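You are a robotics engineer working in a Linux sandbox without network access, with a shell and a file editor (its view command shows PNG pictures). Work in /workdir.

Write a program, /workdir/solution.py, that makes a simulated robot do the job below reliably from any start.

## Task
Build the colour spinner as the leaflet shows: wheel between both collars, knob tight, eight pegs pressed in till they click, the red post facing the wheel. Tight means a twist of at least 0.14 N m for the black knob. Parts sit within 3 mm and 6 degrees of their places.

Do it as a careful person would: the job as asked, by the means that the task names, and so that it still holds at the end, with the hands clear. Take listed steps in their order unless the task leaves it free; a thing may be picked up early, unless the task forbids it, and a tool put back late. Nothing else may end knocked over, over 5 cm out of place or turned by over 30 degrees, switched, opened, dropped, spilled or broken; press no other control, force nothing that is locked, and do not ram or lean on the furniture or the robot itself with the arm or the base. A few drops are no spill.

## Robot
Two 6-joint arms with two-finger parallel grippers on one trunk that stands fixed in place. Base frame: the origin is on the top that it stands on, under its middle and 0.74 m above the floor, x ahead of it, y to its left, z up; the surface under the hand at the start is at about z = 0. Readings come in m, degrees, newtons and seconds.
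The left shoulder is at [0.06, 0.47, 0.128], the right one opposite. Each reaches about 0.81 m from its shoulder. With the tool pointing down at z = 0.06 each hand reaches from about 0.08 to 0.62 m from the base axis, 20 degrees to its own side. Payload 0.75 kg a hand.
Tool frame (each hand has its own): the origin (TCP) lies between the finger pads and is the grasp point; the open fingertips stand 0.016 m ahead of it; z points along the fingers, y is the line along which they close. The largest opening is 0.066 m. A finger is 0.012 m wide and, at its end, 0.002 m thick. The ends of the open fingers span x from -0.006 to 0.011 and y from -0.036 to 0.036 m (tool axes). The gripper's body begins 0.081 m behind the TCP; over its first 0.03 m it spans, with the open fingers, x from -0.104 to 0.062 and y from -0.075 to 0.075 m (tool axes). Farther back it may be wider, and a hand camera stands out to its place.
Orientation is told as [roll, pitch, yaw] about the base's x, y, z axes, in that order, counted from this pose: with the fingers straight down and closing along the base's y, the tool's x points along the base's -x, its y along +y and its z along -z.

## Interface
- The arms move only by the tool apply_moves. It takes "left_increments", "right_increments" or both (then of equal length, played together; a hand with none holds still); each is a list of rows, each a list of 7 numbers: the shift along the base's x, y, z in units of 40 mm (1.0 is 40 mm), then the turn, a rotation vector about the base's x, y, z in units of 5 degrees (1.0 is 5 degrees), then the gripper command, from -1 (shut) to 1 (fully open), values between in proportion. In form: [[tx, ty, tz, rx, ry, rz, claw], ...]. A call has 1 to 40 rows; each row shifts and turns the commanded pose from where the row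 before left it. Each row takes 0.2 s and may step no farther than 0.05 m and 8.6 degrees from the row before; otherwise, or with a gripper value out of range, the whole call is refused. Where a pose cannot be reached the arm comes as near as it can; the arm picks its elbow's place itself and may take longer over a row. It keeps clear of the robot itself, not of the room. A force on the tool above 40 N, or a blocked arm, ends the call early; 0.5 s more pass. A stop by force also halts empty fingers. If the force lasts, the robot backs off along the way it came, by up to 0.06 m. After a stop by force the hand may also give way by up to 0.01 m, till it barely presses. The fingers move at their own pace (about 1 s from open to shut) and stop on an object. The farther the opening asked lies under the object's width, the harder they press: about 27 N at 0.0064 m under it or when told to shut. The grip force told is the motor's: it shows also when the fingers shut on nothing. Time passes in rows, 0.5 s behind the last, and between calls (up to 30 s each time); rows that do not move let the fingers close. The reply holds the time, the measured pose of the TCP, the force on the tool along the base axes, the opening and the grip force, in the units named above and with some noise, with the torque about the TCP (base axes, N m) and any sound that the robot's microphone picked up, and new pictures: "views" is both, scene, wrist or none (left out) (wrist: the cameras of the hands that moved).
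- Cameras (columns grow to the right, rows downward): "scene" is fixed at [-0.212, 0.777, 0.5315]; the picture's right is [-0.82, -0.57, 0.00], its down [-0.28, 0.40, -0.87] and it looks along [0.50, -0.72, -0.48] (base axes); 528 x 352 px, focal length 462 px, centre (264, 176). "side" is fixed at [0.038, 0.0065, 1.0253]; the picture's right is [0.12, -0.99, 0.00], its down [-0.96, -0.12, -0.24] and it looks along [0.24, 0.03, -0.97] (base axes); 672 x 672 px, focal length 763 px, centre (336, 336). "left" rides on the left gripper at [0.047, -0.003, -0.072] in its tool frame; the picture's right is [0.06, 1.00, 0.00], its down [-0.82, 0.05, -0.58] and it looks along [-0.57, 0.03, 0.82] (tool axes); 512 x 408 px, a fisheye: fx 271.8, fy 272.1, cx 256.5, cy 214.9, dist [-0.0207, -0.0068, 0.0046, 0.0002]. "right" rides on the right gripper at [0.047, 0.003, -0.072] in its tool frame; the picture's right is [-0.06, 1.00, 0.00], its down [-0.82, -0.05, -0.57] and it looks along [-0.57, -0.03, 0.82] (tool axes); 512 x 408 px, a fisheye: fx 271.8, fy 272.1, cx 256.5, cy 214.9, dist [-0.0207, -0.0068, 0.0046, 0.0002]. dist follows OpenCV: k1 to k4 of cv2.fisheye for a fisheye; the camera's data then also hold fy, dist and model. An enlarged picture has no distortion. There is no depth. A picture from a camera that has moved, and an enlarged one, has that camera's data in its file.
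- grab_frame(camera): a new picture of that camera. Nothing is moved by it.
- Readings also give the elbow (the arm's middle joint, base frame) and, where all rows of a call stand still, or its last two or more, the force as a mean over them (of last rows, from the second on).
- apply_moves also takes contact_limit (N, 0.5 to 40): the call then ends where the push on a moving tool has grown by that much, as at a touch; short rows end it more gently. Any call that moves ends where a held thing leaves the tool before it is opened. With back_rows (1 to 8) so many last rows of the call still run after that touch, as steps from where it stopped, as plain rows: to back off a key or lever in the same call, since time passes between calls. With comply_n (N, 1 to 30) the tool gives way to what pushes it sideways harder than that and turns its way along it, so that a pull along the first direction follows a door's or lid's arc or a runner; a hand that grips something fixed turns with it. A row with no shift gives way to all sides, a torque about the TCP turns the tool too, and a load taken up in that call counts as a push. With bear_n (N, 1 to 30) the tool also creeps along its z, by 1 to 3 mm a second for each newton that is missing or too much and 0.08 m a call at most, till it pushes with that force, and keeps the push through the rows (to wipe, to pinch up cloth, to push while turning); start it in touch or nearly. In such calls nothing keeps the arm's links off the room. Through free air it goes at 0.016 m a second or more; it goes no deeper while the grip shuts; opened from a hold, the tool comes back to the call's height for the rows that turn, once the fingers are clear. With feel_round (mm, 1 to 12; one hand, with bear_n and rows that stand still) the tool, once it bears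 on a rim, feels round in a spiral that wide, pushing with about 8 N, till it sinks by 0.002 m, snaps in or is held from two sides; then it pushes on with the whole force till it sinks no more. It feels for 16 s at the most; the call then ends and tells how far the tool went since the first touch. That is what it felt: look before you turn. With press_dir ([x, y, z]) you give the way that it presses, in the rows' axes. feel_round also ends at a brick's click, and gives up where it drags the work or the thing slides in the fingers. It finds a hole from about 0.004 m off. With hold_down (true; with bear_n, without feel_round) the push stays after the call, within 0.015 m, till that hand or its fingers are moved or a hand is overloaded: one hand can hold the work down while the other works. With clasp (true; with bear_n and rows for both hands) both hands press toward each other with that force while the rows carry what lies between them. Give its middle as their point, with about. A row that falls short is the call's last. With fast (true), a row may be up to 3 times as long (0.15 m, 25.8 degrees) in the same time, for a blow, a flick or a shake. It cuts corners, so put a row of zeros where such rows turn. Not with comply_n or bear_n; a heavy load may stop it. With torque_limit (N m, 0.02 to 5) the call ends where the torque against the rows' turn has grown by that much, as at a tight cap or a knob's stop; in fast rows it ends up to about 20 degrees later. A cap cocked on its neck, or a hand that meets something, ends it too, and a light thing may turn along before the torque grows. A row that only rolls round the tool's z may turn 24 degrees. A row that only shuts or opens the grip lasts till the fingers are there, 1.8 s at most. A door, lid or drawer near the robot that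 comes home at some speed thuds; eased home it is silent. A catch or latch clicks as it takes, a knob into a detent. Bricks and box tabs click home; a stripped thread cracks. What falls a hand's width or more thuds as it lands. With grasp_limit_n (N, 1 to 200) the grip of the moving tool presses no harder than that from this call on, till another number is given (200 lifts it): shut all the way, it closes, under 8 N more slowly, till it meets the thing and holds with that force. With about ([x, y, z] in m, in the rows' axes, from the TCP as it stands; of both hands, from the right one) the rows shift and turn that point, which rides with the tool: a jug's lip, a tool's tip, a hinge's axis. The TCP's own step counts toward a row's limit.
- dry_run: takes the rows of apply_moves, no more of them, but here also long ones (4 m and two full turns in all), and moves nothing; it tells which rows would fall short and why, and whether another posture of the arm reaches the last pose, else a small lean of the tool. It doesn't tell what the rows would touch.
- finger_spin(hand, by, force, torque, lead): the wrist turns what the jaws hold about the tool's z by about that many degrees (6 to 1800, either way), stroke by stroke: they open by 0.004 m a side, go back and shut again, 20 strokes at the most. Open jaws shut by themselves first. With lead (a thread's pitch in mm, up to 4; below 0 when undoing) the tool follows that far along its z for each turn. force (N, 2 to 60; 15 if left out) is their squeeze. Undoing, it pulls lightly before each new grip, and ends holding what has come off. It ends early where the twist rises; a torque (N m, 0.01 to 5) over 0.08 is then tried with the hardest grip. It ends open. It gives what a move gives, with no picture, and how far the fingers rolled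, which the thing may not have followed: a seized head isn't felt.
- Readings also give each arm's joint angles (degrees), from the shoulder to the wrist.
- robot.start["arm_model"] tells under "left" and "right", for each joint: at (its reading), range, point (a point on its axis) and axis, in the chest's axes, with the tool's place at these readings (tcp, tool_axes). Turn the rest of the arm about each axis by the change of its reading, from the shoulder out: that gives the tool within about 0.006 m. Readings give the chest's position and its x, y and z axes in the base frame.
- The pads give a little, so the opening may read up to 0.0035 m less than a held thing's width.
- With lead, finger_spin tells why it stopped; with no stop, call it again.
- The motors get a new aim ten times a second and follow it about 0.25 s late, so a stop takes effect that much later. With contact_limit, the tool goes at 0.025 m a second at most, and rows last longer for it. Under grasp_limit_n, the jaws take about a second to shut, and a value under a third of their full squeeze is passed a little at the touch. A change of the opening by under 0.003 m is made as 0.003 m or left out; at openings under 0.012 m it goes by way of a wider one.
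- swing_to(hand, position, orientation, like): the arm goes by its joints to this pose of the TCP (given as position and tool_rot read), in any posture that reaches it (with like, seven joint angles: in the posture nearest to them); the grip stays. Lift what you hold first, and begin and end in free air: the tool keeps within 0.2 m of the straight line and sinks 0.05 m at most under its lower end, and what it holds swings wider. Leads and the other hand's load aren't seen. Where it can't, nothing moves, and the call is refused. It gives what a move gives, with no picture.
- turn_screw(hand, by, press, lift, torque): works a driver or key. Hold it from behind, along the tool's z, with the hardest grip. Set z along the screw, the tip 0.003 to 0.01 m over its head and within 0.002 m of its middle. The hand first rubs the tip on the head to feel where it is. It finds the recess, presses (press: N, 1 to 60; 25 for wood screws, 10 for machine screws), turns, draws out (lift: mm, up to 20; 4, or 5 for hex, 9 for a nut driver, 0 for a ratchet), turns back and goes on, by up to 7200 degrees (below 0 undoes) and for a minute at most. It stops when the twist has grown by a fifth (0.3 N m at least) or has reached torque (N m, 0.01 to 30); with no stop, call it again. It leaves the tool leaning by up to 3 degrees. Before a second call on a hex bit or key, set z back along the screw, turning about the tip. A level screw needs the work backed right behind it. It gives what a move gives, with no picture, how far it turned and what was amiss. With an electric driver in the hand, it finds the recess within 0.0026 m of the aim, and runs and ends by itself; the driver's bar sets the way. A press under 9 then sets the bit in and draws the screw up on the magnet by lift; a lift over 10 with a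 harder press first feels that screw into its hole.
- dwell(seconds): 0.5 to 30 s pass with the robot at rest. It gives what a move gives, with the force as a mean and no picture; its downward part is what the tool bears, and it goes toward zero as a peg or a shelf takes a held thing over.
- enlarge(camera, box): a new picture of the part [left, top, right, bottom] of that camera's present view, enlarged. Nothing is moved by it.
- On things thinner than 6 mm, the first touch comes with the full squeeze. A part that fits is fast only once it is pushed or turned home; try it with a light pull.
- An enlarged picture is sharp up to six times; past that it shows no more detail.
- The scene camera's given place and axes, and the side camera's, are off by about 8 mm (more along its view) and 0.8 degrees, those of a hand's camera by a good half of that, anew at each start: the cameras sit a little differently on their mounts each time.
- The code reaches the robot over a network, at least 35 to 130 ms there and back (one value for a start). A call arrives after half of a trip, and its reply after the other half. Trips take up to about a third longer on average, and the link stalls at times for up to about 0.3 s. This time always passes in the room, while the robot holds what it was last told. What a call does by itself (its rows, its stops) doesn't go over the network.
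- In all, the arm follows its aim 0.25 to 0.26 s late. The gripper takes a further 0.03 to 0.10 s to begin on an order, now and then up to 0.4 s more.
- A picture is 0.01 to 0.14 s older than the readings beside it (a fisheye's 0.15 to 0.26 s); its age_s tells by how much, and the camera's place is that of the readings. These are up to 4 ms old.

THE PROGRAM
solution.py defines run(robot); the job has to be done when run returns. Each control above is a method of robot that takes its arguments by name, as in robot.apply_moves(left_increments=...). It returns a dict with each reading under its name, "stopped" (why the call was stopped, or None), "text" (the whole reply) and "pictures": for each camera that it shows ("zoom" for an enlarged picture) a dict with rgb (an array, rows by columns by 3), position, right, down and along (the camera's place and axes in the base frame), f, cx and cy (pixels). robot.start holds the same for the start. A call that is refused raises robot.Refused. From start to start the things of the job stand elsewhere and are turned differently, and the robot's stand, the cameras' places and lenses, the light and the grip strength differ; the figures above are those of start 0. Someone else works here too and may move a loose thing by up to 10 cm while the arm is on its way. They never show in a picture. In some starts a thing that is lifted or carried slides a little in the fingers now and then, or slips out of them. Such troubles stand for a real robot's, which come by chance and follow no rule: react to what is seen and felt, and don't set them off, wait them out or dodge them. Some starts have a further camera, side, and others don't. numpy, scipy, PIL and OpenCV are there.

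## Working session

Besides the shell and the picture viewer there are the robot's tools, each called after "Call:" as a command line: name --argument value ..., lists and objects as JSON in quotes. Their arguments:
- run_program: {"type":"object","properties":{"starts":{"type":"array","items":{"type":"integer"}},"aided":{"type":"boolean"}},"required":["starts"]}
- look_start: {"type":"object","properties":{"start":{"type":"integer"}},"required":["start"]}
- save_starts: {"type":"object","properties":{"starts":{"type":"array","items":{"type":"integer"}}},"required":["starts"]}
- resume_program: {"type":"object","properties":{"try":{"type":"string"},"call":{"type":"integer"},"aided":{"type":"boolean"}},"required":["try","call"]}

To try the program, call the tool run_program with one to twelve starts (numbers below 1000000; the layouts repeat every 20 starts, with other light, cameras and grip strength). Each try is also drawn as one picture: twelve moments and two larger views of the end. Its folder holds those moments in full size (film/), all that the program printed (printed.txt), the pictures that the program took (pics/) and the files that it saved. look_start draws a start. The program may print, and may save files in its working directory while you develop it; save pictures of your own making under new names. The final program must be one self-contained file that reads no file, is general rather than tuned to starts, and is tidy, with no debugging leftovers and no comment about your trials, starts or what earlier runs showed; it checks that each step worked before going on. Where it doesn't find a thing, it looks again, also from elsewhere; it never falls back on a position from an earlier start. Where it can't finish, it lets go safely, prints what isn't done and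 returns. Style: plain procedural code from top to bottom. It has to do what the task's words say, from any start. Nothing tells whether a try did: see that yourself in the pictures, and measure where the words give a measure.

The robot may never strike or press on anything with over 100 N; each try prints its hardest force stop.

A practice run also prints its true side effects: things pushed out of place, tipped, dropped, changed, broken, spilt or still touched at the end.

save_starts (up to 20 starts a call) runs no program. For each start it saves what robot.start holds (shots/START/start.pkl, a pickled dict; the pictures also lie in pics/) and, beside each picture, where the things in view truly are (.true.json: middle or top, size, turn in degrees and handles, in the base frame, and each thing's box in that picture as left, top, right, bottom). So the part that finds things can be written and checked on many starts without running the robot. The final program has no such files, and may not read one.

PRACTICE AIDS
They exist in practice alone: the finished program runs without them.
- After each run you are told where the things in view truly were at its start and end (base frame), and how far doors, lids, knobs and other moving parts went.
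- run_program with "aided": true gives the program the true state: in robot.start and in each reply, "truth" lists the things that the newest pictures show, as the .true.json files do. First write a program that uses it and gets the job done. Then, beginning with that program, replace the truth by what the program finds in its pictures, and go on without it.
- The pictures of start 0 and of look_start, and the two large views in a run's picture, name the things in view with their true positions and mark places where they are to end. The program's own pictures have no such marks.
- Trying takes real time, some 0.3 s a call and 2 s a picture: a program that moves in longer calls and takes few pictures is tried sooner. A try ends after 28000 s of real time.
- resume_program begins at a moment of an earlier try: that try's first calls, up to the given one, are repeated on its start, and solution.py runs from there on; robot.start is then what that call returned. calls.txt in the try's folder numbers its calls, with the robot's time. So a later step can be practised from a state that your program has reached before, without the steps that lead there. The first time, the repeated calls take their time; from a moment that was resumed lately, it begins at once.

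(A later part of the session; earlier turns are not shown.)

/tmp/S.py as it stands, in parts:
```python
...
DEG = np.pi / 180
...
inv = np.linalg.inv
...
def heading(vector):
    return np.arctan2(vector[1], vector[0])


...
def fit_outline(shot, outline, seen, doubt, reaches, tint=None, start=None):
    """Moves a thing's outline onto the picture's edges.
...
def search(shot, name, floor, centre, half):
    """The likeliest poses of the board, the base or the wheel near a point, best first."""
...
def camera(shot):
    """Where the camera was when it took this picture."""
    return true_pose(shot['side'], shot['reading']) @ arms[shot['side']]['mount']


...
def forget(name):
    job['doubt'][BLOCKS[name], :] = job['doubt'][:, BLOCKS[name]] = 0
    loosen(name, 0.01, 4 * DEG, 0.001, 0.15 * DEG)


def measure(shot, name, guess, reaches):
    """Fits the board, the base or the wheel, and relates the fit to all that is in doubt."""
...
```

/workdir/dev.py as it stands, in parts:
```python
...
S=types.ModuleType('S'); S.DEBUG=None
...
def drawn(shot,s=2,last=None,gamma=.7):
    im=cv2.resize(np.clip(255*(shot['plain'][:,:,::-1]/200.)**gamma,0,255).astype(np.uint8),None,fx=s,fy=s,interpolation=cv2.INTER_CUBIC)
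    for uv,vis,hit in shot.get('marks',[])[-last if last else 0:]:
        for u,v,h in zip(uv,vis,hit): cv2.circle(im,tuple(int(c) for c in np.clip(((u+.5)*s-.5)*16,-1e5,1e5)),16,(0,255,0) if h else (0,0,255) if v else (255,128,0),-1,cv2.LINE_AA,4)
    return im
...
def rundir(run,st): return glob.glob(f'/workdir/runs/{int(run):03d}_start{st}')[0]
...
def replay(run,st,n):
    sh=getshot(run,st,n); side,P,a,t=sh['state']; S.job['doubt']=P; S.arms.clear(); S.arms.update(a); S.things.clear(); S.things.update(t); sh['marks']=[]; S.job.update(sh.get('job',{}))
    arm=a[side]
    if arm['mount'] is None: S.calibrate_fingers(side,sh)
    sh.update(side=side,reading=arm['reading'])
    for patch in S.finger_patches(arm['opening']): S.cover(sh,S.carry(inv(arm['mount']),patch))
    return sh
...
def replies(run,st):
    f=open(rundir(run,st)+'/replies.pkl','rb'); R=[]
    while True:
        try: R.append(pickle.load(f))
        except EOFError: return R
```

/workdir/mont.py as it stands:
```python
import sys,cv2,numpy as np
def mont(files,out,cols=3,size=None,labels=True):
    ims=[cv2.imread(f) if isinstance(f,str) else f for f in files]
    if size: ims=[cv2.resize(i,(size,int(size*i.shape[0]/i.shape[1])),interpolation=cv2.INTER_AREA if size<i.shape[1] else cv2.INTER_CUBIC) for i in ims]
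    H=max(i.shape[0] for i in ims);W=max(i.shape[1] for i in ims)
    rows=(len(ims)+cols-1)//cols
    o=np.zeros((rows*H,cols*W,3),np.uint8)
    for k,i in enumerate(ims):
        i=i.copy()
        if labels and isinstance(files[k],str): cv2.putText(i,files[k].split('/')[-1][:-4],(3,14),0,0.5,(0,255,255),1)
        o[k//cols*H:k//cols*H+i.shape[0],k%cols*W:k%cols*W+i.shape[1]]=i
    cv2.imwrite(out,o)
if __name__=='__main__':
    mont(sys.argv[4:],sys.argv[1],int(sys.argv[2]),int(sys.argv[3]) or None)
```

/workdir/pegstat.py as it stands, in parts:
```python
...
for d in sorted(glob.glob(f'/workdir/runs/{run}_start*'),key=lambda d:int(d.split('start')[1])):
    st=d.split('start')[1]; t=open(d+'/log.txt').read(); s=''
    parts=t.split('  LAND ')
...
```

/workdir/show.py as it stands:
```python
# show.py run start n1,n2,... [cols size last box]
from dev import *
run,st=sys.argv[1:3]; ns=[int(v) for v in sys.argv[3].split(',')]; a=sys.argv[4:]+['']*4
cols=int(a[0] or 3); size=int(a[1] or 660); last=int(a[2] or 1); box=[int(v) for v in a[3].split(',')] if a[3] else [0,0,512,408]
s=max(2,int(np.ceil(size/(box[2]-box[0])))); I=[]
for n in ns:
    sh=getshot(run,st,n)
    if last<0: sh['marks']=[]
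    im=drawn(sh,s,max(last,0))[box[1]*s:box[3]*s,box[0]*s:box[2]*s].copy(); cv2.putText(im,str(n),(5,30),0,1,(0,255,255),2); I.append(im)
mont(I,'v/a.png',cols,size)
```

View /workdir/v/a.png

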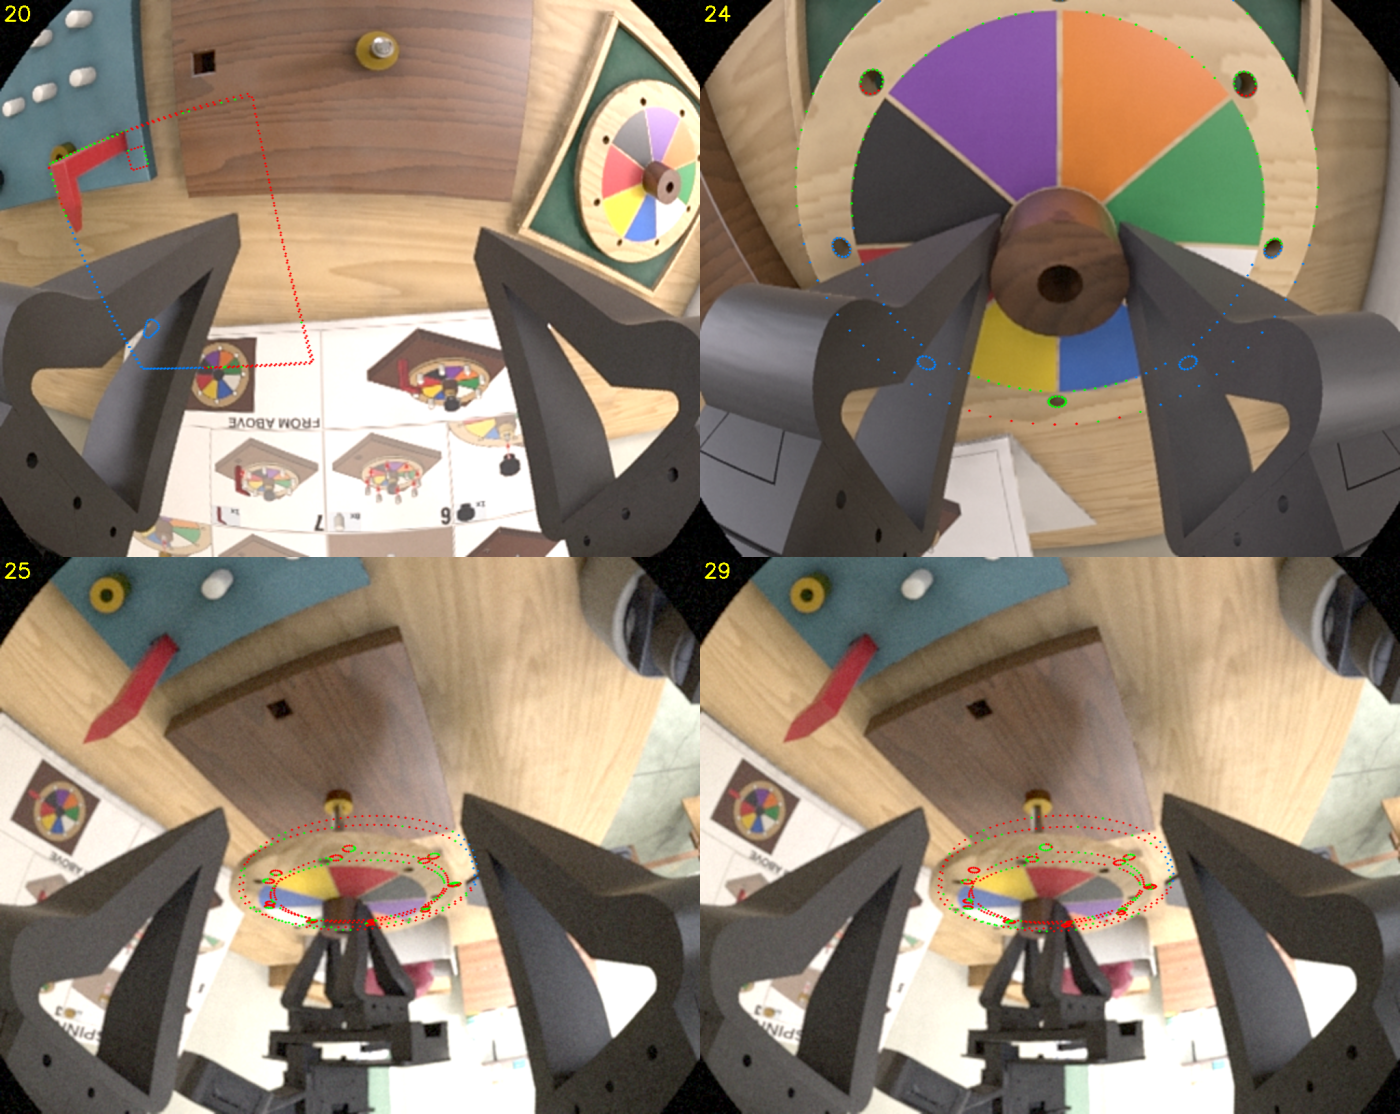

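```bash
cd /workdir && python3 show.py 23 7 1,2,3,10 2 700 1; python3 - <<'E'
from dev import *
for st in (1,2,3,4,5,6,7,8,10,11,14,17):
    R=replies(23,st)
    T={}
    for r in R[:14]:
        for t in r[4].get('truth',[]) or []:
            T.setdefault(t['name'],t)
    import re
    L=open(rundir(23,st)+'/log.txt').read().split('CHECK 1 ')[0]
    print(st,{k:(np.round(np.array(v['centre'])[:2]*1000),v['yaw']) for k,v in T.items() if any(w in k for w in ('board','base','wheel'))})
    for l in L.split('\n'):
        if l.startswith(('see','lost','fingers')): print('     ',l[:150])
E
```

```text
1 {'spindle base': (array([249., 131.]), 11.0), 'colour wheel': (array([322., 410.]), 125.0), 'peg board': (array([ 285., -133.]), -89.0), 'wheel tray': (array([315., 405.]), -90.0)}
      fingers right [ 4.9  2.6 -5.1] 1.0
      see board 0.87 234 [-3.   1.6 -1.3] [-0.5 -1.1 -1.3] at [ 286.8 -131.9    0.1] -90.3 err [-0.1 -0.1 -0.1  0.3 -0.8 -1.1]
      see board 0.91 149 [-1.4 -0.6  0.3] [-0.1  0.4  0.1] at [ 286.5 -133.2    0. ] -88.6 err [-0.2 -0.2  0.   0.3 -0.7 -2.7]
      see board 0.90 150 [0.4 2.  0.1] [ 0.3 -0.1 -0.1] at [ 286.6 -133.5   -0. ] -89.3 err [-0.2 -0.2  0.1  0.3 -0.5 -2.1]
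      fingers left [-1.9  0.5  5.3] 0.9375
      see wheel 1.00 287 [ 1.2 -0.6 -4.5] [ 0.7 -1.   0.6] at [325.9 403.4   5.7] -149.4 err [-0.4 -0.3 -0.3  1.1  0.6 -0.2]
      see wheel 1.00 217 [-3.3 -5.1  2. ] [0.8 0.8 0.4] at [319.  410.9   5.8] -146.8 err [-0.8 -0.3 -0.2  1.8  1.4 -3.2]
      see wheel 1.00 209 [ 0.4 -2.7 -0.1] [-0.6 -0.1  0.2] at [319.4 411.    5.9] -145.5 err [-0.8 -0.2 -0.2  2.   1.1 -4.5]
      see base 0.95 146 [-0.   1.3  0.7] [-0.1 -0.1 -1.1] at [245.7 133.1   0.2] 11.0 err [-0.8 -0.1 -0.3  1.9  1.1 -4.5]
      see base 0.94 142 [-0.1  0.9  0.1] [-0.  -0.1  0. ] at [245.8 134.    0.3] 10.9 err [-0.7 -0.  -0.4  1.9  1.3 -4.4]
      see base 0.97 128 [ 0.  -0.7  0.1] [ 0.1 -0.1  0. ] at [246.3 133.5   0.3] 11.1 err [-0.7 -0.  -0.3  1.9  1.1 -4.5]
2 {'spindle base': (array([321., 132.]), -157.0), 'colour wheel': (array([290., 415.]), -91.0), 'peg board': (array([ 290., -133.]), -90.0), 'wheel tray': (array([290., 415.]), -91.0)}
      fingers right [-6.8 -5.3  4.2] 1.0
      see board 0.90 241 [-0.3  0.8  0.3] [0.2 1.9 1.9] at [ 283.9 -130.9   -0.2] -89.3 err [ 0.3 -0.1 -0.1 -1.   1.5  1.4]
      see board 0.97 195 [ 1.6 -0.5 -0.7] [-0.1  0.2 -0.3] at [ 284.2 -133.4   -0.2] -89.4 err [ 0.5 -0.1 -0.2 -1.4  1.8  1.5]
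      see board 0.96 174 [0.2 0.9 0.4] [ 0.2  0.1 -0.1] at [ 284.3 -134.7   -0.1] -89.7 err [ 0.5 -0.1 -0.1 -1.5  1.9  1.8]
      fingers left [-2.9 -3.2  1.1] 0.96875
      see wheel 1.00 288 [-1.8 -1.5 -4. ] [-1.2  0.2 -1.1] at [287.2 411.2   5.7] -0.5 err [-0.2 -0.2 -0.3  1.1  0.7 -0.8]
      see wheel 1.00 228 [2.3 2.2 1.3] [-0.7 -0.2  0.4] at [287.8 418.2   5.7] -0.6 err [-0.4 -0.2 -0.1  2.   1.  -0.5]
      see wheel 1.00 213 [-0.3 -0.2  0.2] [-0.   0.   0.1] at [287.2 417.8   5.7] -0.6 err [-0.4 -0.2 -0.1  2.   1.1 -0.6]
      see base 0.97 191 [-1.   1.1  2. ] [ 0.1  0.  -1.2] at [319.6 135.2   0.6] -157.0 err [-0.4 -0.  -0.2  2.   1.  -0.8]
      see base 0.91 136 [-0.2 -0.3  0.1] [-0.1  0.1 -0. ] at [319.6 135.1   0.6] -156.9 err [-0.5  0.  -0.2  2.   1.  -0.9]
      see base 0.99 112 [-0.1  0.2  0.1] [-0.1 -0.   0. ] at [319.6 135.    0.6] -156.9 err [-0.5  0.  -0.2  2.   1.  -0.9]
3 {'spindle base': (array([291., 133.]), -104.0), 'colour wheel': (array([303., 407.]), -96.0), 'peg board': (array([ 282., -134.]), -87.0), 'wheel tray': (array([303., 407.]), -96.0)}
      fingers right [ 5.  -3.1 -2.5] 1.0
      see board 0.91 243 [-0.3 -0.  -1.6] [-0.1 -0.8  0.9] at [ 283.2 -133.    -0. ] -89.1 err [-0.2 -0.1 -0.1  0.4 -0.4 -0.1]
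      see board 0.95 165 [-1.1 -1.1 -0.2] [-0.1  0.6 -0. ] at [ 283.2 -135.2   -0.2] -87.2 err [-0.3 -0.2  0.   0.2 -0.3 -2.1]
      see board 0.94 155 [1.1 1.2 0.1] [ 0.3 -0.3 -0.1] at [ 282.6 -135.5   -0.1] -87.7 err [-0.2 -0.2  0.   0.4 -0.1 -1.7]
      fingers left [ 5.5 -4.4 -1.1] 0.8645833333333334
      fingers left [ 5.8 -4.7 -1.2] 0.9479166666666666
      see wheel 0.99 285 [-2.  -2.9  4.2] [0.9 1.8 4.1] at [308.9 411.3   6.2] -8.3 err [ 0.1 -0.1  0.  -0.  -1.7  0.6]
      see wheel 1.00 210 [-2.9 -1.7 -1.2] [0.3 0.6 0. ] at [309.  408.4   6.1] -7.0 err [ 0.2 -0.2 -0.1 -0.2 -2.1 -0.5]
      see wheel 1.00 184 [-0.1 -2.1  0.1] [-0.2  0.2  0.2] at [310.2 408.2   5.8] -6.2 err [ 0.6 -0.2 -0.1 -0.3 -2.2 -0.7]
      see base 0.79 160 [ 2.4 -1.3  1.8] [-0.1 -0.2 -1.8] at [302.2 134.2   0.4] -103.5 err [ 0.7  0.1 -0.2 -0.2 -2.3 -0.9]
      see base 0.89 140 [-0.8  0.6  0.2] [-0.1 -0.   0.1] at [303.1 133.9   0.3] -103.3 err [ 0.6  0.2 -0.2 -0.1 -2.3 -1.1]
      see base 0.94 141 [ 0.5  0.2 -0.1] [-0.1 -0.2 -0.1] at [303.9 134.1   0.1] -103.2 err [ 0.7  0.2 -0.2 -0.1 -2.4 -1.2]
4 {'spindle base': (array([251., 137.]), 21.0), 'colour wheel': (array([299., 394.]), -92.0), 'peg board': (array([ 290., -133.]), -90.0), 'wheel tray': (array([299., 394.]), -92.0)}
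      fingers right [ 1.9 -1.9 -3.9] 1.0
      see board 0.89 239 [-1.5 -0.3  3.5] [-3.4  0.6  1.9] at [ 291.1 -137.4    0.2] -87.9 err [ 1.1 -0.1 -0.  -2.9 -1.6 -0. ]
      see board 0.95 171 [0.1 2.2 0.6] [-0.3 -0.4 -0.1] at [ 293.8 -134.4   -0. ] -89.1 err [ 1.1 -0.1  0.1 -2.8 -2.1  1.3]
      see board 0.93 162 [0.2 2.6 0.5] [ 0.4  0.1 -0.2] at [ 294.3 -135.8   -0.1] -90.0 err [ 1.1 -0.2  0.2 -2.9 -1.8  2. ]
      fingers left [ 4.  -0.4  2.5] 0.9375
      see wheel 1.00 288 [1.4 2.4 0.8] [ 1.3  0.2 -3.7] at [300.6 401.2   6. ] -2.8 err [ 0.4 -0.1 -0.  -1.2 -0.5 -0.6]
      see wheel 1.00 212 [ 0.1 -1.1 -1.5] [ 1.3  0.5 -0.5] at [302.3 394.2   5.8] -2.4 err [ 0.7 -0.2 -0.  -2.1 -0.8 -1. ]
      see wheel 1.00 186 [ 1.2 -0.8  0.4] [-0.1 -0.3 -0.1] at [301.7 393.8   5.8] -3.1 err [ 0.8 -0.3  0.1 -2.3 -0.7 -0.2]
      see base 0.95 147 [-0.2 -2.6  0.3] [ 0.1 -0.1  2.8] at [254.  137.    0.2] 20.6 err [ 0.7 -0.3  0.1 -2.3 -0.8 -0.2]
      see base 0.96 133 [ 0.2 -0.6  0.2] [ 0.1 -0.1 -0. ] at [253.2 135.8   0.3] 20.7 err [ 0.6 -0.3  0.1 -2.4 -0.8 -0.3]
      see base 0.96 124 [-0.3 -0.2  0.1] [ 0.1 -0.1  0. ] at [253.3 135.5   0.3] 20.8 err [ 0.6 -0.4  0.2 -2.4 -0.9 -0.4]
5 {'spindle base': (array([277., 110.]), 175.0), 'colour wheel': (array([270., 413.]), -99.0), 'peg board': (array([ 241., -130.]), -95.0), 'wheel tray': (array([270., 413.]), -99.0)}
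      fingers right [ 3.7 -1.4 -1.5] 1.0
      see board 0.82 125 [0.7 0.6 7.3] [-1.8  1.5  2.3] at [ 229.4 -129.6    0.2] -94.6 err [ 0.8  0.2  0.2 -2.2 -0.4  1.1]
      see board 0.96 157 [ 4.8  3.4 -3.1] [-2.  -0.2 -0.7] at [ 240.1 -131.5    0. ] -93.9 err [ 1.5  0.1 -0.1 -3.9 -1.   0.8]
      see board 0.90 155 [-1.5  3.5  1.2] [ 0.6  0.5 -0.2] at [ 239.3 -133.1    0.2] -95.5 err [ 1.8  0.   0.  -4.2 -0.4  2.6]
      fingers left [ 0.7  2.4 -9.8] 0.9375
      see wheel 0.96 265 [-0.1  0.9 -0.4] [-0.   0.2  1.7] at [267.2 413.    6. ] -10.8 err [-0.1 -0.1 -0.1  0.1 -0.   0.3]
      see wheel 1.00 217 [ 1.9  0.3 -0.7] [-0.3  0.5  0.3] at [271.8 414.4   5.8] -11.0 err [-0.2 -0.1 -0.1  0.5 -0.3  0.7]
      see wheel 1.00 198 [-1.6 -1.2 -0. ] [0.1 0.3 0.1] at [270.8 413.4   5.8] -9.7 err [-0.2 -0.2 -0.1  0.6 -0.2 -0.4]
      see base 0.93 145 [0.7 2.3 0.1] [-0.1 -0.1 -0.3] at [277.8 109.9   0.1] 173.8 err [-0.1 -0.2 -0.1  0.6 -0.2 -0.4]
      see base 0.89 149 [-0.4 -0.4  0.6] [ 0.1 -0.1 -0. ] at [278.2 109.7   0.1] 173.9 err [-0.2 -0.1 -0.1  0.6 -0.3 -0.7]
      see base 0.91 116 [-0.4  0.4  0.3] [ 0.1 -0.1 -0.1] at [278.4 109.6   0.1] 174.0 err [-0.2 -0.1 -0.   0.6 -0.3 -0.8]
6 {'spindle base': (array([239., 123.]), 156.0), 'colour wheel': (array([307., 433.]), -83.0), 'peg board': (array([ 290., -133.]), -90.0), 'wheel tray': (array([307., 433.]), -83.0)}
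      fingers right [-2.2 -0.1 -3.1] 1.0
      see board 0.88 235 [-1.4 -0.3 -3.7] [ 0.3 -2.7 -1. ] at [ 293.2 -136.2    0. ] -90.1 err [-0.8 -0.3 -0.1  1.9 -1.1 -1.2]
      see board 0.97 174 [-2.2  1.5  0.8] [ 0.1 -0.2  0. ] at [ 293.1 -131.3   -0.4] -89.3 err [-0.7 -0.3  0.1  2.3 -1.7 -2. ]
      see board 0.96 171 [0.6 2.4 0.3] [ 0.5 -0.3 -0.1] at [ 292.2 -131.5   -0.4] -90.0 err [-0.6 -0.4  0.2  2.4 -1.5 -1.2]
      fingers left [-3.3 -1.4 -4.4] 0.9583333333333334
      see wheel 0.99 284 [ 1.5 -0.8  0.5] [ 0.9 -1.   0.4] at [310.1 437.3   5.9] 5.8 err [ 0.3 -0.  -0.  -1.1  0.5  0.7]
      see wheel 1.00 220 [-3.4  0.3 -1.5] [ 1.1 -0.2 -0.5] at [306.4 431.6   5.8] 6.7 err [ 0.5 -0.1 -0.2 -2.1  0.6 -0.3]
      see wheel 1.00 188 [ 0.  -0.2  0.3] [ 0.  -0.1 -0.1] at [305.6 431.2   5.8] 6.6 err [ 0.5 -0.1 -0.1 -2.2  0.7 -0.2]
      see board 0.87 232 [1.1 2.  0. ] [ 0.  -0.   0.1] at [ 291.4 -130.7    0. ] -89.9 err [-0.5 -0.4  0.2  2.5 -1.5 -1.2]
      see board 0.97 176 [ 0.   0.2 -0.3] [ 0.  -0.  -0.1] at [ 291.9 -130.8   -0.2] -90.0 err [-0.5 -0.4  0.3  2.4 -1.5 -1.2]
      see board 0.94 165 [0.4 0.3 0.1] [ 0.  -0.1 -0. ] at [ 292.2 -131.3   -0.1] -90.1 err [-0.6 -0.4  0.3  2.5 -1.5 -1.1]
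      see wheel 1.00 287 [-0.6 -0.8  0. ] [ 0.  -0.   0.7] at [305.5 431.2   6. ] 6.7 err [ 0.5 -0.1 -0.1 -2.2  0.7 -0.2]
      see wheel 1.00 225 [-0.2 -0.1 -0. ] [ 0.1  0.  -0.1] at [305.2 430.8   6. ] 6.7 err [ 0.6 -0.2 -0.1 -2.2  0.7 -0.2]
      see wheel 1.00 205 [ 0.2 -0.   0.1] [-0. -0. -0.] at [305.3 431.1   6. ] 6.7 err [ 0.6 -0.2 -0.1 -2.3  0.7 -0.1]
      see board 0.89 238 [-26.6  -1.6  -0. ] [0. 0. 0.] at [ 294.3 -133.4   -0. ] -90.4 err [-1.  -0.4  0.3  2.5 -1.5 -1.1]
      see board 0.96 172 [-0.5  0.3 -0. ] [ 0.1  0.  -0.1] at [ 293.9 -132.6   -0.1] -90.3 err [-0.8 -0.5  0.4  2.5 -1.6 -1.2]
      see board 0.94 164 [ 0.3 -0.  -0.1] [-0.  -0.1  0. ] at [ 294.1 -132.7   -0.1] -90.3 err [-0.9 -0.4  0.4  2.5 -1.6 -1.2]
      see wheel 1.00 288 [-0.3 -0.6 -0. ] [ 0.  -0.   0.7] at [305.7 431.4   6. ] 6.7 err [ 0.6 -0.2 -0.1 -2.3  0.7 -0.1]
      see wheel 1.00 230 [-0.1 -0.1 -0. ] [ 0. -0.  0.] at [305.6 431.3   6. ] 6.7 err [ 0.6 -0.2 -0.1 -2.3  0.7 -0.1]
      see wheel 1.00 200 [-0.3 -0.1  0. ] [ 0. -0.  0.] at [305.4 431.    6. ] 6.7 err [ 0.6 -0.2 -0.1 -2.3  0.7 -0.1]
      see board 0.90 242 [-0.9 -0.3 -0. ] [ 0.1  0.  -0.2] at [ 293.7 -133.1   -0. ] -90.2 err [-0.9 -0.4  0.4  2.5 -1.6 -1.2]
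      see board 0.96 171 [-0.7  0.1 -0. ] [ 0.1  0.  -0.1] at [ 293.8 -132.8   -0.1] -90.3 err [-0.9 -0.5  0.4  2.5 -1.6 -1.2]
      see board 0.95 164 [ 0.2  0.2 -0. ] [-0.  -0.1 -0.1] at [ 294.  -133.    -0.1] -90.3 err [-0.9 -0.5  0.4  2.5 -1.6 -1.2]
      see wheel 1.00 287 [-0.8 -1.  -0.5] [ 0.  -0.   0.8] at [305.3 431.    5.7] 6.7 err [ 0.6 -0.2 -0.1 -2.3  0.7 -0.1]
      see wheel 1.00 227 [-0.1 -0.   0.3] [ 0.  -0.  -0.1] at [305.  430.9   5.9] 6.7 err [ 0.6 -0.2 -0.1 -2.3  0.7 -0.1]
      see wheel 1.00 202 [-0.1  0.   0.1] [ 0. -0.  0.] at [304.9 430.9   5.9] 6.7 err [ 0.6 -0.2 -0.1 -2.3  0.7 -0.1]
      see board 0.89 238 [-1.1 -0.3  0.1] [ 0.   0.  -0.2] at [ 293.8 -133.     0.1] -90.2 err [-0.9 -0.5  0.4  2.5 -1.6 -1.2]
      see board 0.96 172 [-0.2  0.3 -0.3] [ 0.   0.  -0.1] at [ 294.1 -133.    -0.1] -90.3 err [-0.9 -0.5  0.5  2.5 -1.6 -1.2]
      see board 0.94 162 [ 0.  -0.2 -0.1] [-0. -0. -0.] at [ 293.9 -132.9   -0.1] -90.3 err [-0.9 -0.5  0.5  2.5 -1.6 -1.2]
      see wheel 1.00 288 [-1.3 -1.3 -0.1] [-0.   0.   0.7] at [304.9 430.6   6. ] 6.7 err [ 0.6 -0.2 -0.1 -2.3  0.7 -0.1]
      see wheel 1.00 227 [0.5 0.6 0.2] [ 0. -0. -0.] at [305.1 431.    6. ] 6.7 err [ 0.6 -0.2 -0.  -2.3  0.7 -0.2]
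      see wheel 1.00 200 [-0.3 -0.1 -0.1] [0. 0. 0.] at [304.9 430.8   6. ] 6.7 err [ 0.6 -0.2 -0.1 -2.3  0.7 -0.2]
7 {'spindle base': (array([271., 132.]), -87.0), 'colour wheel': (array([311., 392.]), -104.0), 'peg board': (array([ 282., -132.]), -86.0), 'wheel tray': (array([311., 392.]), -104.0)}
      fingers right [-5.5 -1.8  0.8] 1.0
      see board 0.79 212 [-4.2 -1.4 -8.5] [ 3.  -3.7 -0.8] at [ 295.5 -136.1   -0.3] -90.7 err [-1.9 -0.6 -0.4  4.5  0.4 -0.9]
      lost board 0.4388888888888889 79
      lost board 0.3879781420765027 71
      fingers left [0.7 2.5 1.8] 0.96875
      see wheel 0.99 286 [ 0.5  2.5 -1. ] [ 1.3 -0.3  0.9] at [318.  399.2   5.9] -17.7 err [ 0.2 -0.1 -0.1 -1.2  0.5  0.6]
      see wheel 1.00 214 [-3.3  1.1 -0.7] [ 2.1 -0.3 -0.7] at [309.6 391.6   5.7] -14.9 err [ 0.5 -0.1 -0.2 -2.7  1.  -2.4]
      see wheel 1.00 182 [-1.2 -1.1  0.3] [ 0.2  0.1 -0.1] at [307.5 390.5   5.9] -14.5 err [ 0.6 -0.3 -0.1 -2.8  1.2 -2.7]
      see base 0.92 163 [ 1.9 -0.2  1.4] [0.1 0.1 2.2] at [266.  129.5   0.5] -87.7 err [ 0.6 -0.1 -0.2 -2.9  1.2 -2.8]
      see base 0.91 137 [ 0.7 -0.2  0. ] [ 0.1 -0.1  0.1] at [264.6 129.1   0.5] -87.8 err [ 0.5 -0.2 -0.1 -2.8  1.2 -2.8]
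      see base 0.92 133 [ 0.2 -0.1 -0.1] [-0.  0.  0.] at [264.6 128.8   0.5] -87.7 err [ 0.5 -0.2 -0.1 -2.9  1.1 -2.8]
8 {'spindle base': (array([311., 120.]), -171.0), 'colour wheel': (array([314., 360.]), -89.0), 'peg board': (array([ 290., -133.]), -90.0), 'wheel tray': (array([314., 360.]), -89.0)}
      fingers right [-4.1  0.1  5.1] 0.9791666666666666
      see board 0.91 243 [-0.6 -2.  -5.7] [ 1.  -2.5 -0. ] at [ 291.4 -135.6   -0.1] -89.8 err [-1.  -0.4 -0.2  2.3 -0.5 -0.7]
      see board 0.97 186 [-0.6  2.   0.4] [-0.1 -0.5 -0.2] at [ 292.9 -130.6   -0.6] -90.1 err [-0.8 -0.4 -0.1  2.4 -1.2 -0.2]
      see board 0.96 177 [1.1 1.7 0.4] [ 0.4 -0.2 -0.1] at [ 292.  -131.4   -0.5] -90.6 err [-0.7 -0.4  0.   2.5 -0.9  0.3]
      fingers left [-1.9  7.   0.6] 0.9583333333333334
      see wheel 0.97 278 [-1.6  1.   0.6] [-0.8  1.1 -0.7] at [304.3 353.4   6. ] -0.4 err [-0.3 -0.1 -0.   1.  -0.6 -0.5]
      see wheel 1.00 236 [ 4.9  4.3 -1.1] [-0.8  1.4  0.7] at [316.  361.7   6. ] 1.5 err [-1.  -0.4 -0.   2.9 -1.3 -2.6]
      see wheel 1.00 234 [ 1.2 -0.8  0.6] [-0.3 -0.1  0. ] at [316.8 361.8   5.7] 0.9 err [-0.9 -0.3  0.1  2.8 -1.4 -1.8]
      see base 0.84 172 [1.1 0.5 2.1] [ 0.1 -0.1 -2.6] at [314.4 123.4   0.7] -170.5 err [-0.8 -0.1 -0.   2.8 -1.4 -1.8]
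      see base 0.89 145 [-0.4  0.6  0.3] [ 0.1 -0.1  0.1] at [315.6 123.7   0.7] -170.7 err [-0.7 -0.1  0.   2.9 -1.5 -1.5]
      see base 0.85 100 [-0.2  0.2  0.3] [-0.1 -0.1  0. ] at [315.8 123.8   0.8] -170.7 err [-0.8 -0.1  0.   2.9 -1.5 -1.5]
10 {'spindle base': (array([264.,  26.]), -93.0), 'colour wheel': (array([305., 306.]), -95.0), 'peg board': (array([ 290., -233.]), -90.0), 'wheel tray': (array([305., 306.]), -95.0)}
      fingers right [ 3.1 -1.7 -3.6] 1.0
      see board 0.95 254 [ 2.4  1.3 -3. ] [-0.4  2.6  0.6] at [ 281.7 -229.3   -0.3] -90.4 err [ 0.8 -0.1 -0.1 -1.9  1.6  1.4]
      see board 0.90 161 [-0.3  1.1  1.4] [ 0.1  0.8 -0.1] at [ 281.3 -234.    -0.1] -89.2 err [ 0.8 -0.2  0.2 -2.1  1.9  0.1]
      see board 0.87 141 [1.3 1.8 0.6] [ 0.4 -0.1 -0.1] at [ 281.7 -236.5   -0.1] -89.6 err [ 0.6 -0.2  0.3 -2.1  2.2  0.4]
      fingers left [ 1.3 -2.9  2.2] 0.8645833333333334
      fingers left [ 1.2 -2.4  2.5] 0.9270833333333334
      see wheel 1.00 288 [ 1.8 -1.4 -1.1] [-0.8  0.5  0.3] at [298.6 301.4   5.9] -5.5 err [-0.3 -0.1 -0.1  0.9  0.1 -0.3]
      see wheel 1.00 215 [ 1.3  3.9 -0.3] [-0.7  1.   0.4] at [304.7 307.2   6.1] -5.3 err [-0.8 -0.1 -0.2  2.   0.1 -0.8]
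      see wheel 1.00 212 [ 0.7 -0.1  0.1] [-0.2 -0.   0. ] at [305.2 307.9   6. ] -5.9 err [-0.8 -0.1 -0.2  2.   0.1 -0.2]
      see base 0.90 150 [-0.5  0.3  2.3] [ 0.1 -0.3  2.3] at [262.2  28.6   0.5] -93.6 err [-0.9  0.1 -0.3  2.1  0.1 -0.3]
      see base 0.99 148 [-0.1  1.4  0.8] [-0.  0. -0.] at [263.4  27.4   0.5] -93.1 err [-0.9  0.2 -0.3  2.  -0.  -0.8]
      lost base 0.1888111888111888 27
11 {'spindle base': (array([290., 139.]), 159.0), 'colour wheel': (array([296., 415.]), -109.0), 'peg board': (array([ 290., -133.]), -90.0), 'wheel tray': (array([296., 415.]), -109.0)}
      fingers right [ 1.7  3.8 -7.8] 1.0
      see board 0.88 237 [-1.6 -1.7 -0.8] [ 0.1  0.4 -2.9] at [ 286.9 -136.5   -0.1] -86.3 err [ 0.1 -0.1 -0.1 -0.3  0.5 -0.5]
      see board 0.96 175 [ 2.2  2.  -0.2] [-0.1 -0.9 -0.1] at [ 289.2 -133.7   -0.1] -89.0 err [ 0.2 -0.1 -0.1 -0.2  0.1  2.1]
      see board 0.94 167 [-0.2  1.5  0.2] [ 0.3 -0.  -0.1] at [ 288.3 -133.3   -0.1] -89.3 err [ 0.3 -0.1 -0.1 -0.3  0.3  2.6]
      fingers left [ 4.3 -1.2 -4.2] 0.90625
      see wheel 0.99 285 [-0.1 -1.9 -0.7] [-0.5  0.3  1.3] at [291.9 413.2   6. ] -16.9 err [-0.1 -0.1 -0.1  0.5 -0.1  0.2]
      see wheel 1.00 213 [ 2.8  1.4 -0.3] [-0.5  0.4  0.2] at [297.5 415.9   5.8] -17.9 err [-0.3 -0.1 -0.   1.1 -0.3  1.1]
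      see wheel 1.00 206 [ 2.2 -1.2  0.1] [-0.2 -0.6 -0.2] at [296.8 415.9   5.8] -19.3 err [-0.  -0.1 -0.1  0.8  0.1  2.7]
      see base 0.83 149 [32.5  2.4  1.5] [ 0.2 -0.1  2.6] at [296.5 141.4   0.4] 159.5 err [ 0.5  0.1 -0.2  0.9 -0.1  2.4]
      see base 0.87 128 [0.3 1.  0.4] [0.3 0.1 0.1] at [294.9 141.2   0.5] 158.9 err [ 0.4  0.  -0.1  1.   0.   2.9]
      see base 0.90 132 [-0.1  0.2  0.1] [ 0.1  0.  -0.1] at [294.1 140.6   0.5] 158.7 err [ 0.2  0.1 -0.2  1.   0.1  2.9]
14 {'spindle base': (array([260.,  29.]), -166.0), 'colour wheel': (array([286., 311.]), -75.0), 'peg board': (array([ 290., -233.]), -90.0), 'wheel tray': (array([286., 311.]), -75.0)}
      fingers right [-4.2 -2.4 -2.8] 1.0
      see board 0.95 255 [ 2.5  0.5 -2.6] [-0.3  1.4  0.7] at [ 285.9 -233.6   -0.2] -90.0 err [ 0.5 -0.1 -0.1 -1.1  0.9  0.9]
      see board 0.93 175 [ 0.8  0.3 -0.2] [-0.1  0.1 -0.2] at [ 287.5 -234.8   -0.1] -90.0 err [ 0.5 -0.  -0.2 -1.4  0.8  0.8]
      see board 0.89 156 [0.3 0.2 0.2] [-0.1  0.  -0.1] at [ 287.5 -235.3    0. ] -90.0 err [ 0.5 -0.1 -0.2 -1.4  0.9  0.8]
      fingers left [  1.1   3.4 -10.6] 0.9479166666666666
      see wheel 0.95 267 [ 1.5 -1.3  2.5] [-1.   0.2 -1.7] at [280.2 301.    6.1] 17.0 err [-0.2  0.1  0.1  0.8  0.1 -0.7]
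      see wheel 1.00 209 [-1.9  6.  -3.1] [-0.7  1.9  0.7] at [284.7 312.    5.9] 15.4 err [-0.7 -0.1 -0.2  2.5  0.2  0.8]
      see wheel 1.00 210 [-0.7  0.8 -0.1] [-0.1  0.3  0.1] at [284.2 312.7   5.9] 15.1 err [-0.9 -0.1 -0.2  2.7  0.3  0.9]
      see base 0.84 134 [-0.4  2.7  1.3] [0.2 0.1 2.3] at [258.5  31.8   0.4] -165.6 err [-1.  -0.  -0.3  2.7  0.4  0.7]
      see base 0.91 135 [-1.  -0.6  0.7] [-0.1 -0.   0.1] at [259.9  31.9   0.5] -165.4 err [-0.9  0.1 -0.4  2.8  0.3  0.7]
      see base 0.95 107 [0.6 0.5 0. ] [-0.1 -0.3  0. ] at [259.4  31.1   0.4] -165.8 err [-1.1  0.1 -0.3  2.9  0.2  0.9]
17 {'spindle base': (array([289., 134.]), 72.0), 'colour wheel': (array([319., 412.]), -102.0), 'peg board': (array([ 279., -134.]), -89.0), 'wheel tray': (array([319., 412.]), -102.0)}
      fingers right [ 0.4 -5.   2.6] 0.96875
      see board 0.92 246 [ 0.4  0.5 -2.8] [ 0.1 -1.1 -2.8] at [ 276.3 -136.3   -0.1] -85.8 err [-0.2 -0.2 -0.1  0.8 -0.2 -1.1]
      see board 0.94 175 [0.6 2.3 0.2] [-0.1 -0.8 -0.2] at [ 278.2 -131.6   -0.2] -87.8 err [-0.  -0.2 -0.   0.9 -0.8  1. ]
      see board 0.93 168 [-0.3  2.4  0.2] [ 0.5 -0.1 -0.1] at [ 276.9 -130.8   -0.3] -88.5 err [ 0.2 -0.2  0.1  1.  -0.6  1.9]
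      fingers left [ 2.3  0.1 -6.1] 0.9479166666666666
      see wheel 1.00 288 [-1.   0.1 -0.8] [ 1.2 -0.5  0.8] at [320.1 413.8   5.8] -11.8 err [ 0.3 -0.1 -0.1 -1.1  0.5  0.8]
      see wheel 1.00 212 [-0.8 -0.6  0. ] [ 0.5 -0.1 -0.3] at [317.2 411.3   5.8] -12.0 err [ 0.4 -0.2 -0.1 -1.6  0.7  0.9]
      see wheel 0.99 184 [ 0.5 -1.   0.2] [-0.1 -0.2 -0.1] at [316.2 410.7   5.8] -12.4 err [ 0.5 -0.2 -0.1 -1.7  0.9  1.3]
      see base 0.86 162 [ 1.   1.  -0.6] [ 0.1 -0.2  0. ] at [285.5 132.9  -0.1] 72.1 err [ 0.5 -0.3  0.  -1.8  0.8  1.2]
      see base 0.92 146 [-0.2 -0.2  0.6] [-0.2 -0.   0.2] at [285.3 133.3   0.1] 72.3 err [ 0.5 -0.3  0.1 -1.8  0.9  1.3]
      see base 0.97 145 [-0.1  0.   0.1] [-0.1 -0.1  0. ] at [285.2 133.    0.1] 72.4 err [ 0.5 -0.3  0.1 -1.8  0.8  1.2]
```

View /workdir/v/a.png

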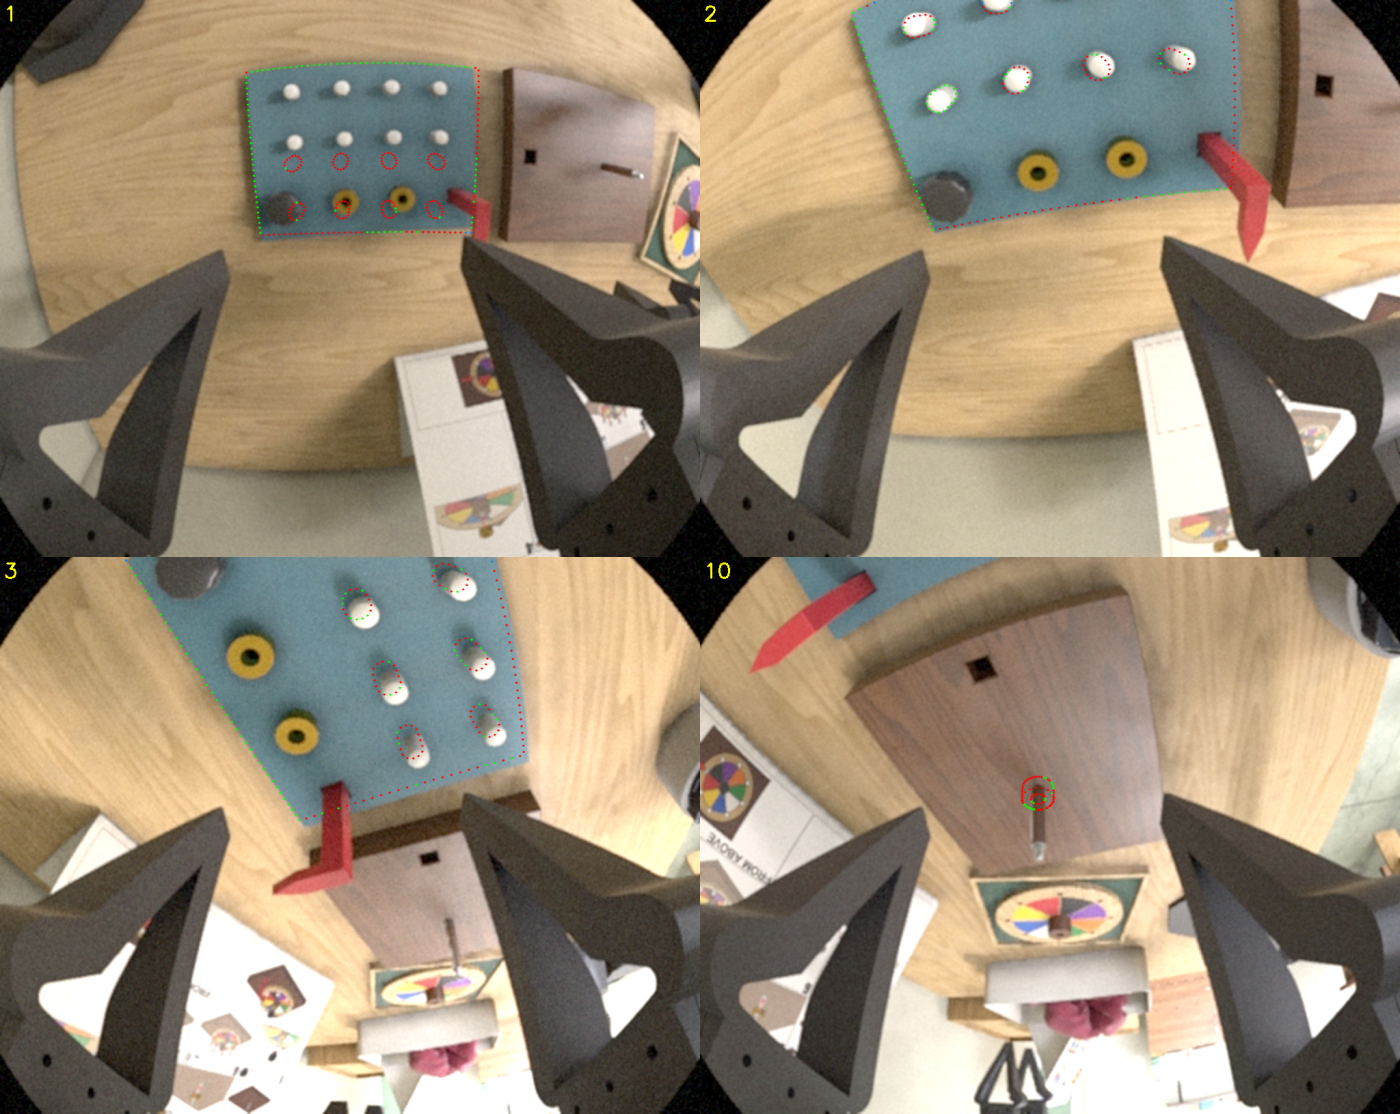

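```bash
cd /workdir && cat > t29.py <<'E'
from dev import *
sh=replay(23,7,1)
S.forget('board')
I=[]
for g in S.search(sh,'board',0,np.array([0.31,-0.17]),0.2):
    f=S.measure(sh,'board',g,(20,14,9,5)); print(g[:2,3],heading(g[:,0])/DEG,f['share'],f['hits'],f['shift'][:3]*1000,f['shift'][3:]/DEG)
    I.append(drawn(sh,4,1)[100:800,600:1600].copy())
    f2=S.fit_outline(sh,pegs_outline,inv(camera(sh))@g,f['doubt'],(9,5,4,3,2,2),None,f['shift']); print('   again',f2[2:],f2[0][:3]*1000,f2[0][3:]/DEG)
    f2=S.fit_outline(sh,pegs_outline,inv(camera(sh))@g,f['doubt']*4,(9,5,4,3,2,2),None,f['shift']); print('   again',f2[2:],f2[0][:3]*1000,f2[0][3:]/DEG)
mont(I[:2],'v/a.png',2,700)
E
python3 t29.py
```

```text
fingers right [-5.48 -1.84  0.82] 1.0
[ 0.31 -0.16] -90.00000000000001 0.7910447761194029 212 [-4.16 -1.35 -8.52] [ 3.02 -3.7  -0.8 ]
   again (np.float64(0.7910447761194029), np.int64(212)) [-4.36 -1.38 -7.99] [ 3.1  -3.55 -0.7 ]
   again (np.float64(0.8731343283582089), np.int64(234)) [-4.11 -1.09 -8.6 ] [ 4.49 -5.02 -0.69]
[ 0.31 -0.16] 90.0 0.3917910447761194 105 [ 3.24  1.03 -8.51] [-0.75  2.07 -0.96]
   again (np.float64(0.39552238805970147), np.int64(106)) [ 3.26  1.02 -8.49] [-0.76  2.11 -0.94]
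   again (np.float64(0.5522388059701493), np.int64(148)) [ 3.89  0.97 -9.  ] [-4.03  4.58 -0.66]
[ 0.31 -0.19] -90.00000000000001 0.5149253731343284 138 [-32.6   -1.54  -5.98] [ 1.82 -0.77 -0.92]
   again (np.float64(0.5074626865671642), np.int64(136)) [-32.95  -1.78  -5.25] [ 1.58 -0.68 -0.82]
   again (np.float64(0.8694029850746269), np.int64(233)) [-32.12  -1.09  -8.61] [ 4.5  -4.92 -0.69]
[ 0.31 -0.19] 90.0 0.35714285714285715 95 [30.35  1.03 -8.11] [-0.04 -1.59 -1.61]
   again (np.float64(0.34962406015037595), np.int64(93)) [30.4   1.06 -8.26] [-0.03 -1.76 -1.69]
   again (np.float64(0.47388059701492535), np.int64(127)) [ 31.1    1.22 -10.53] [-3.43  2.49 -0.91]
```

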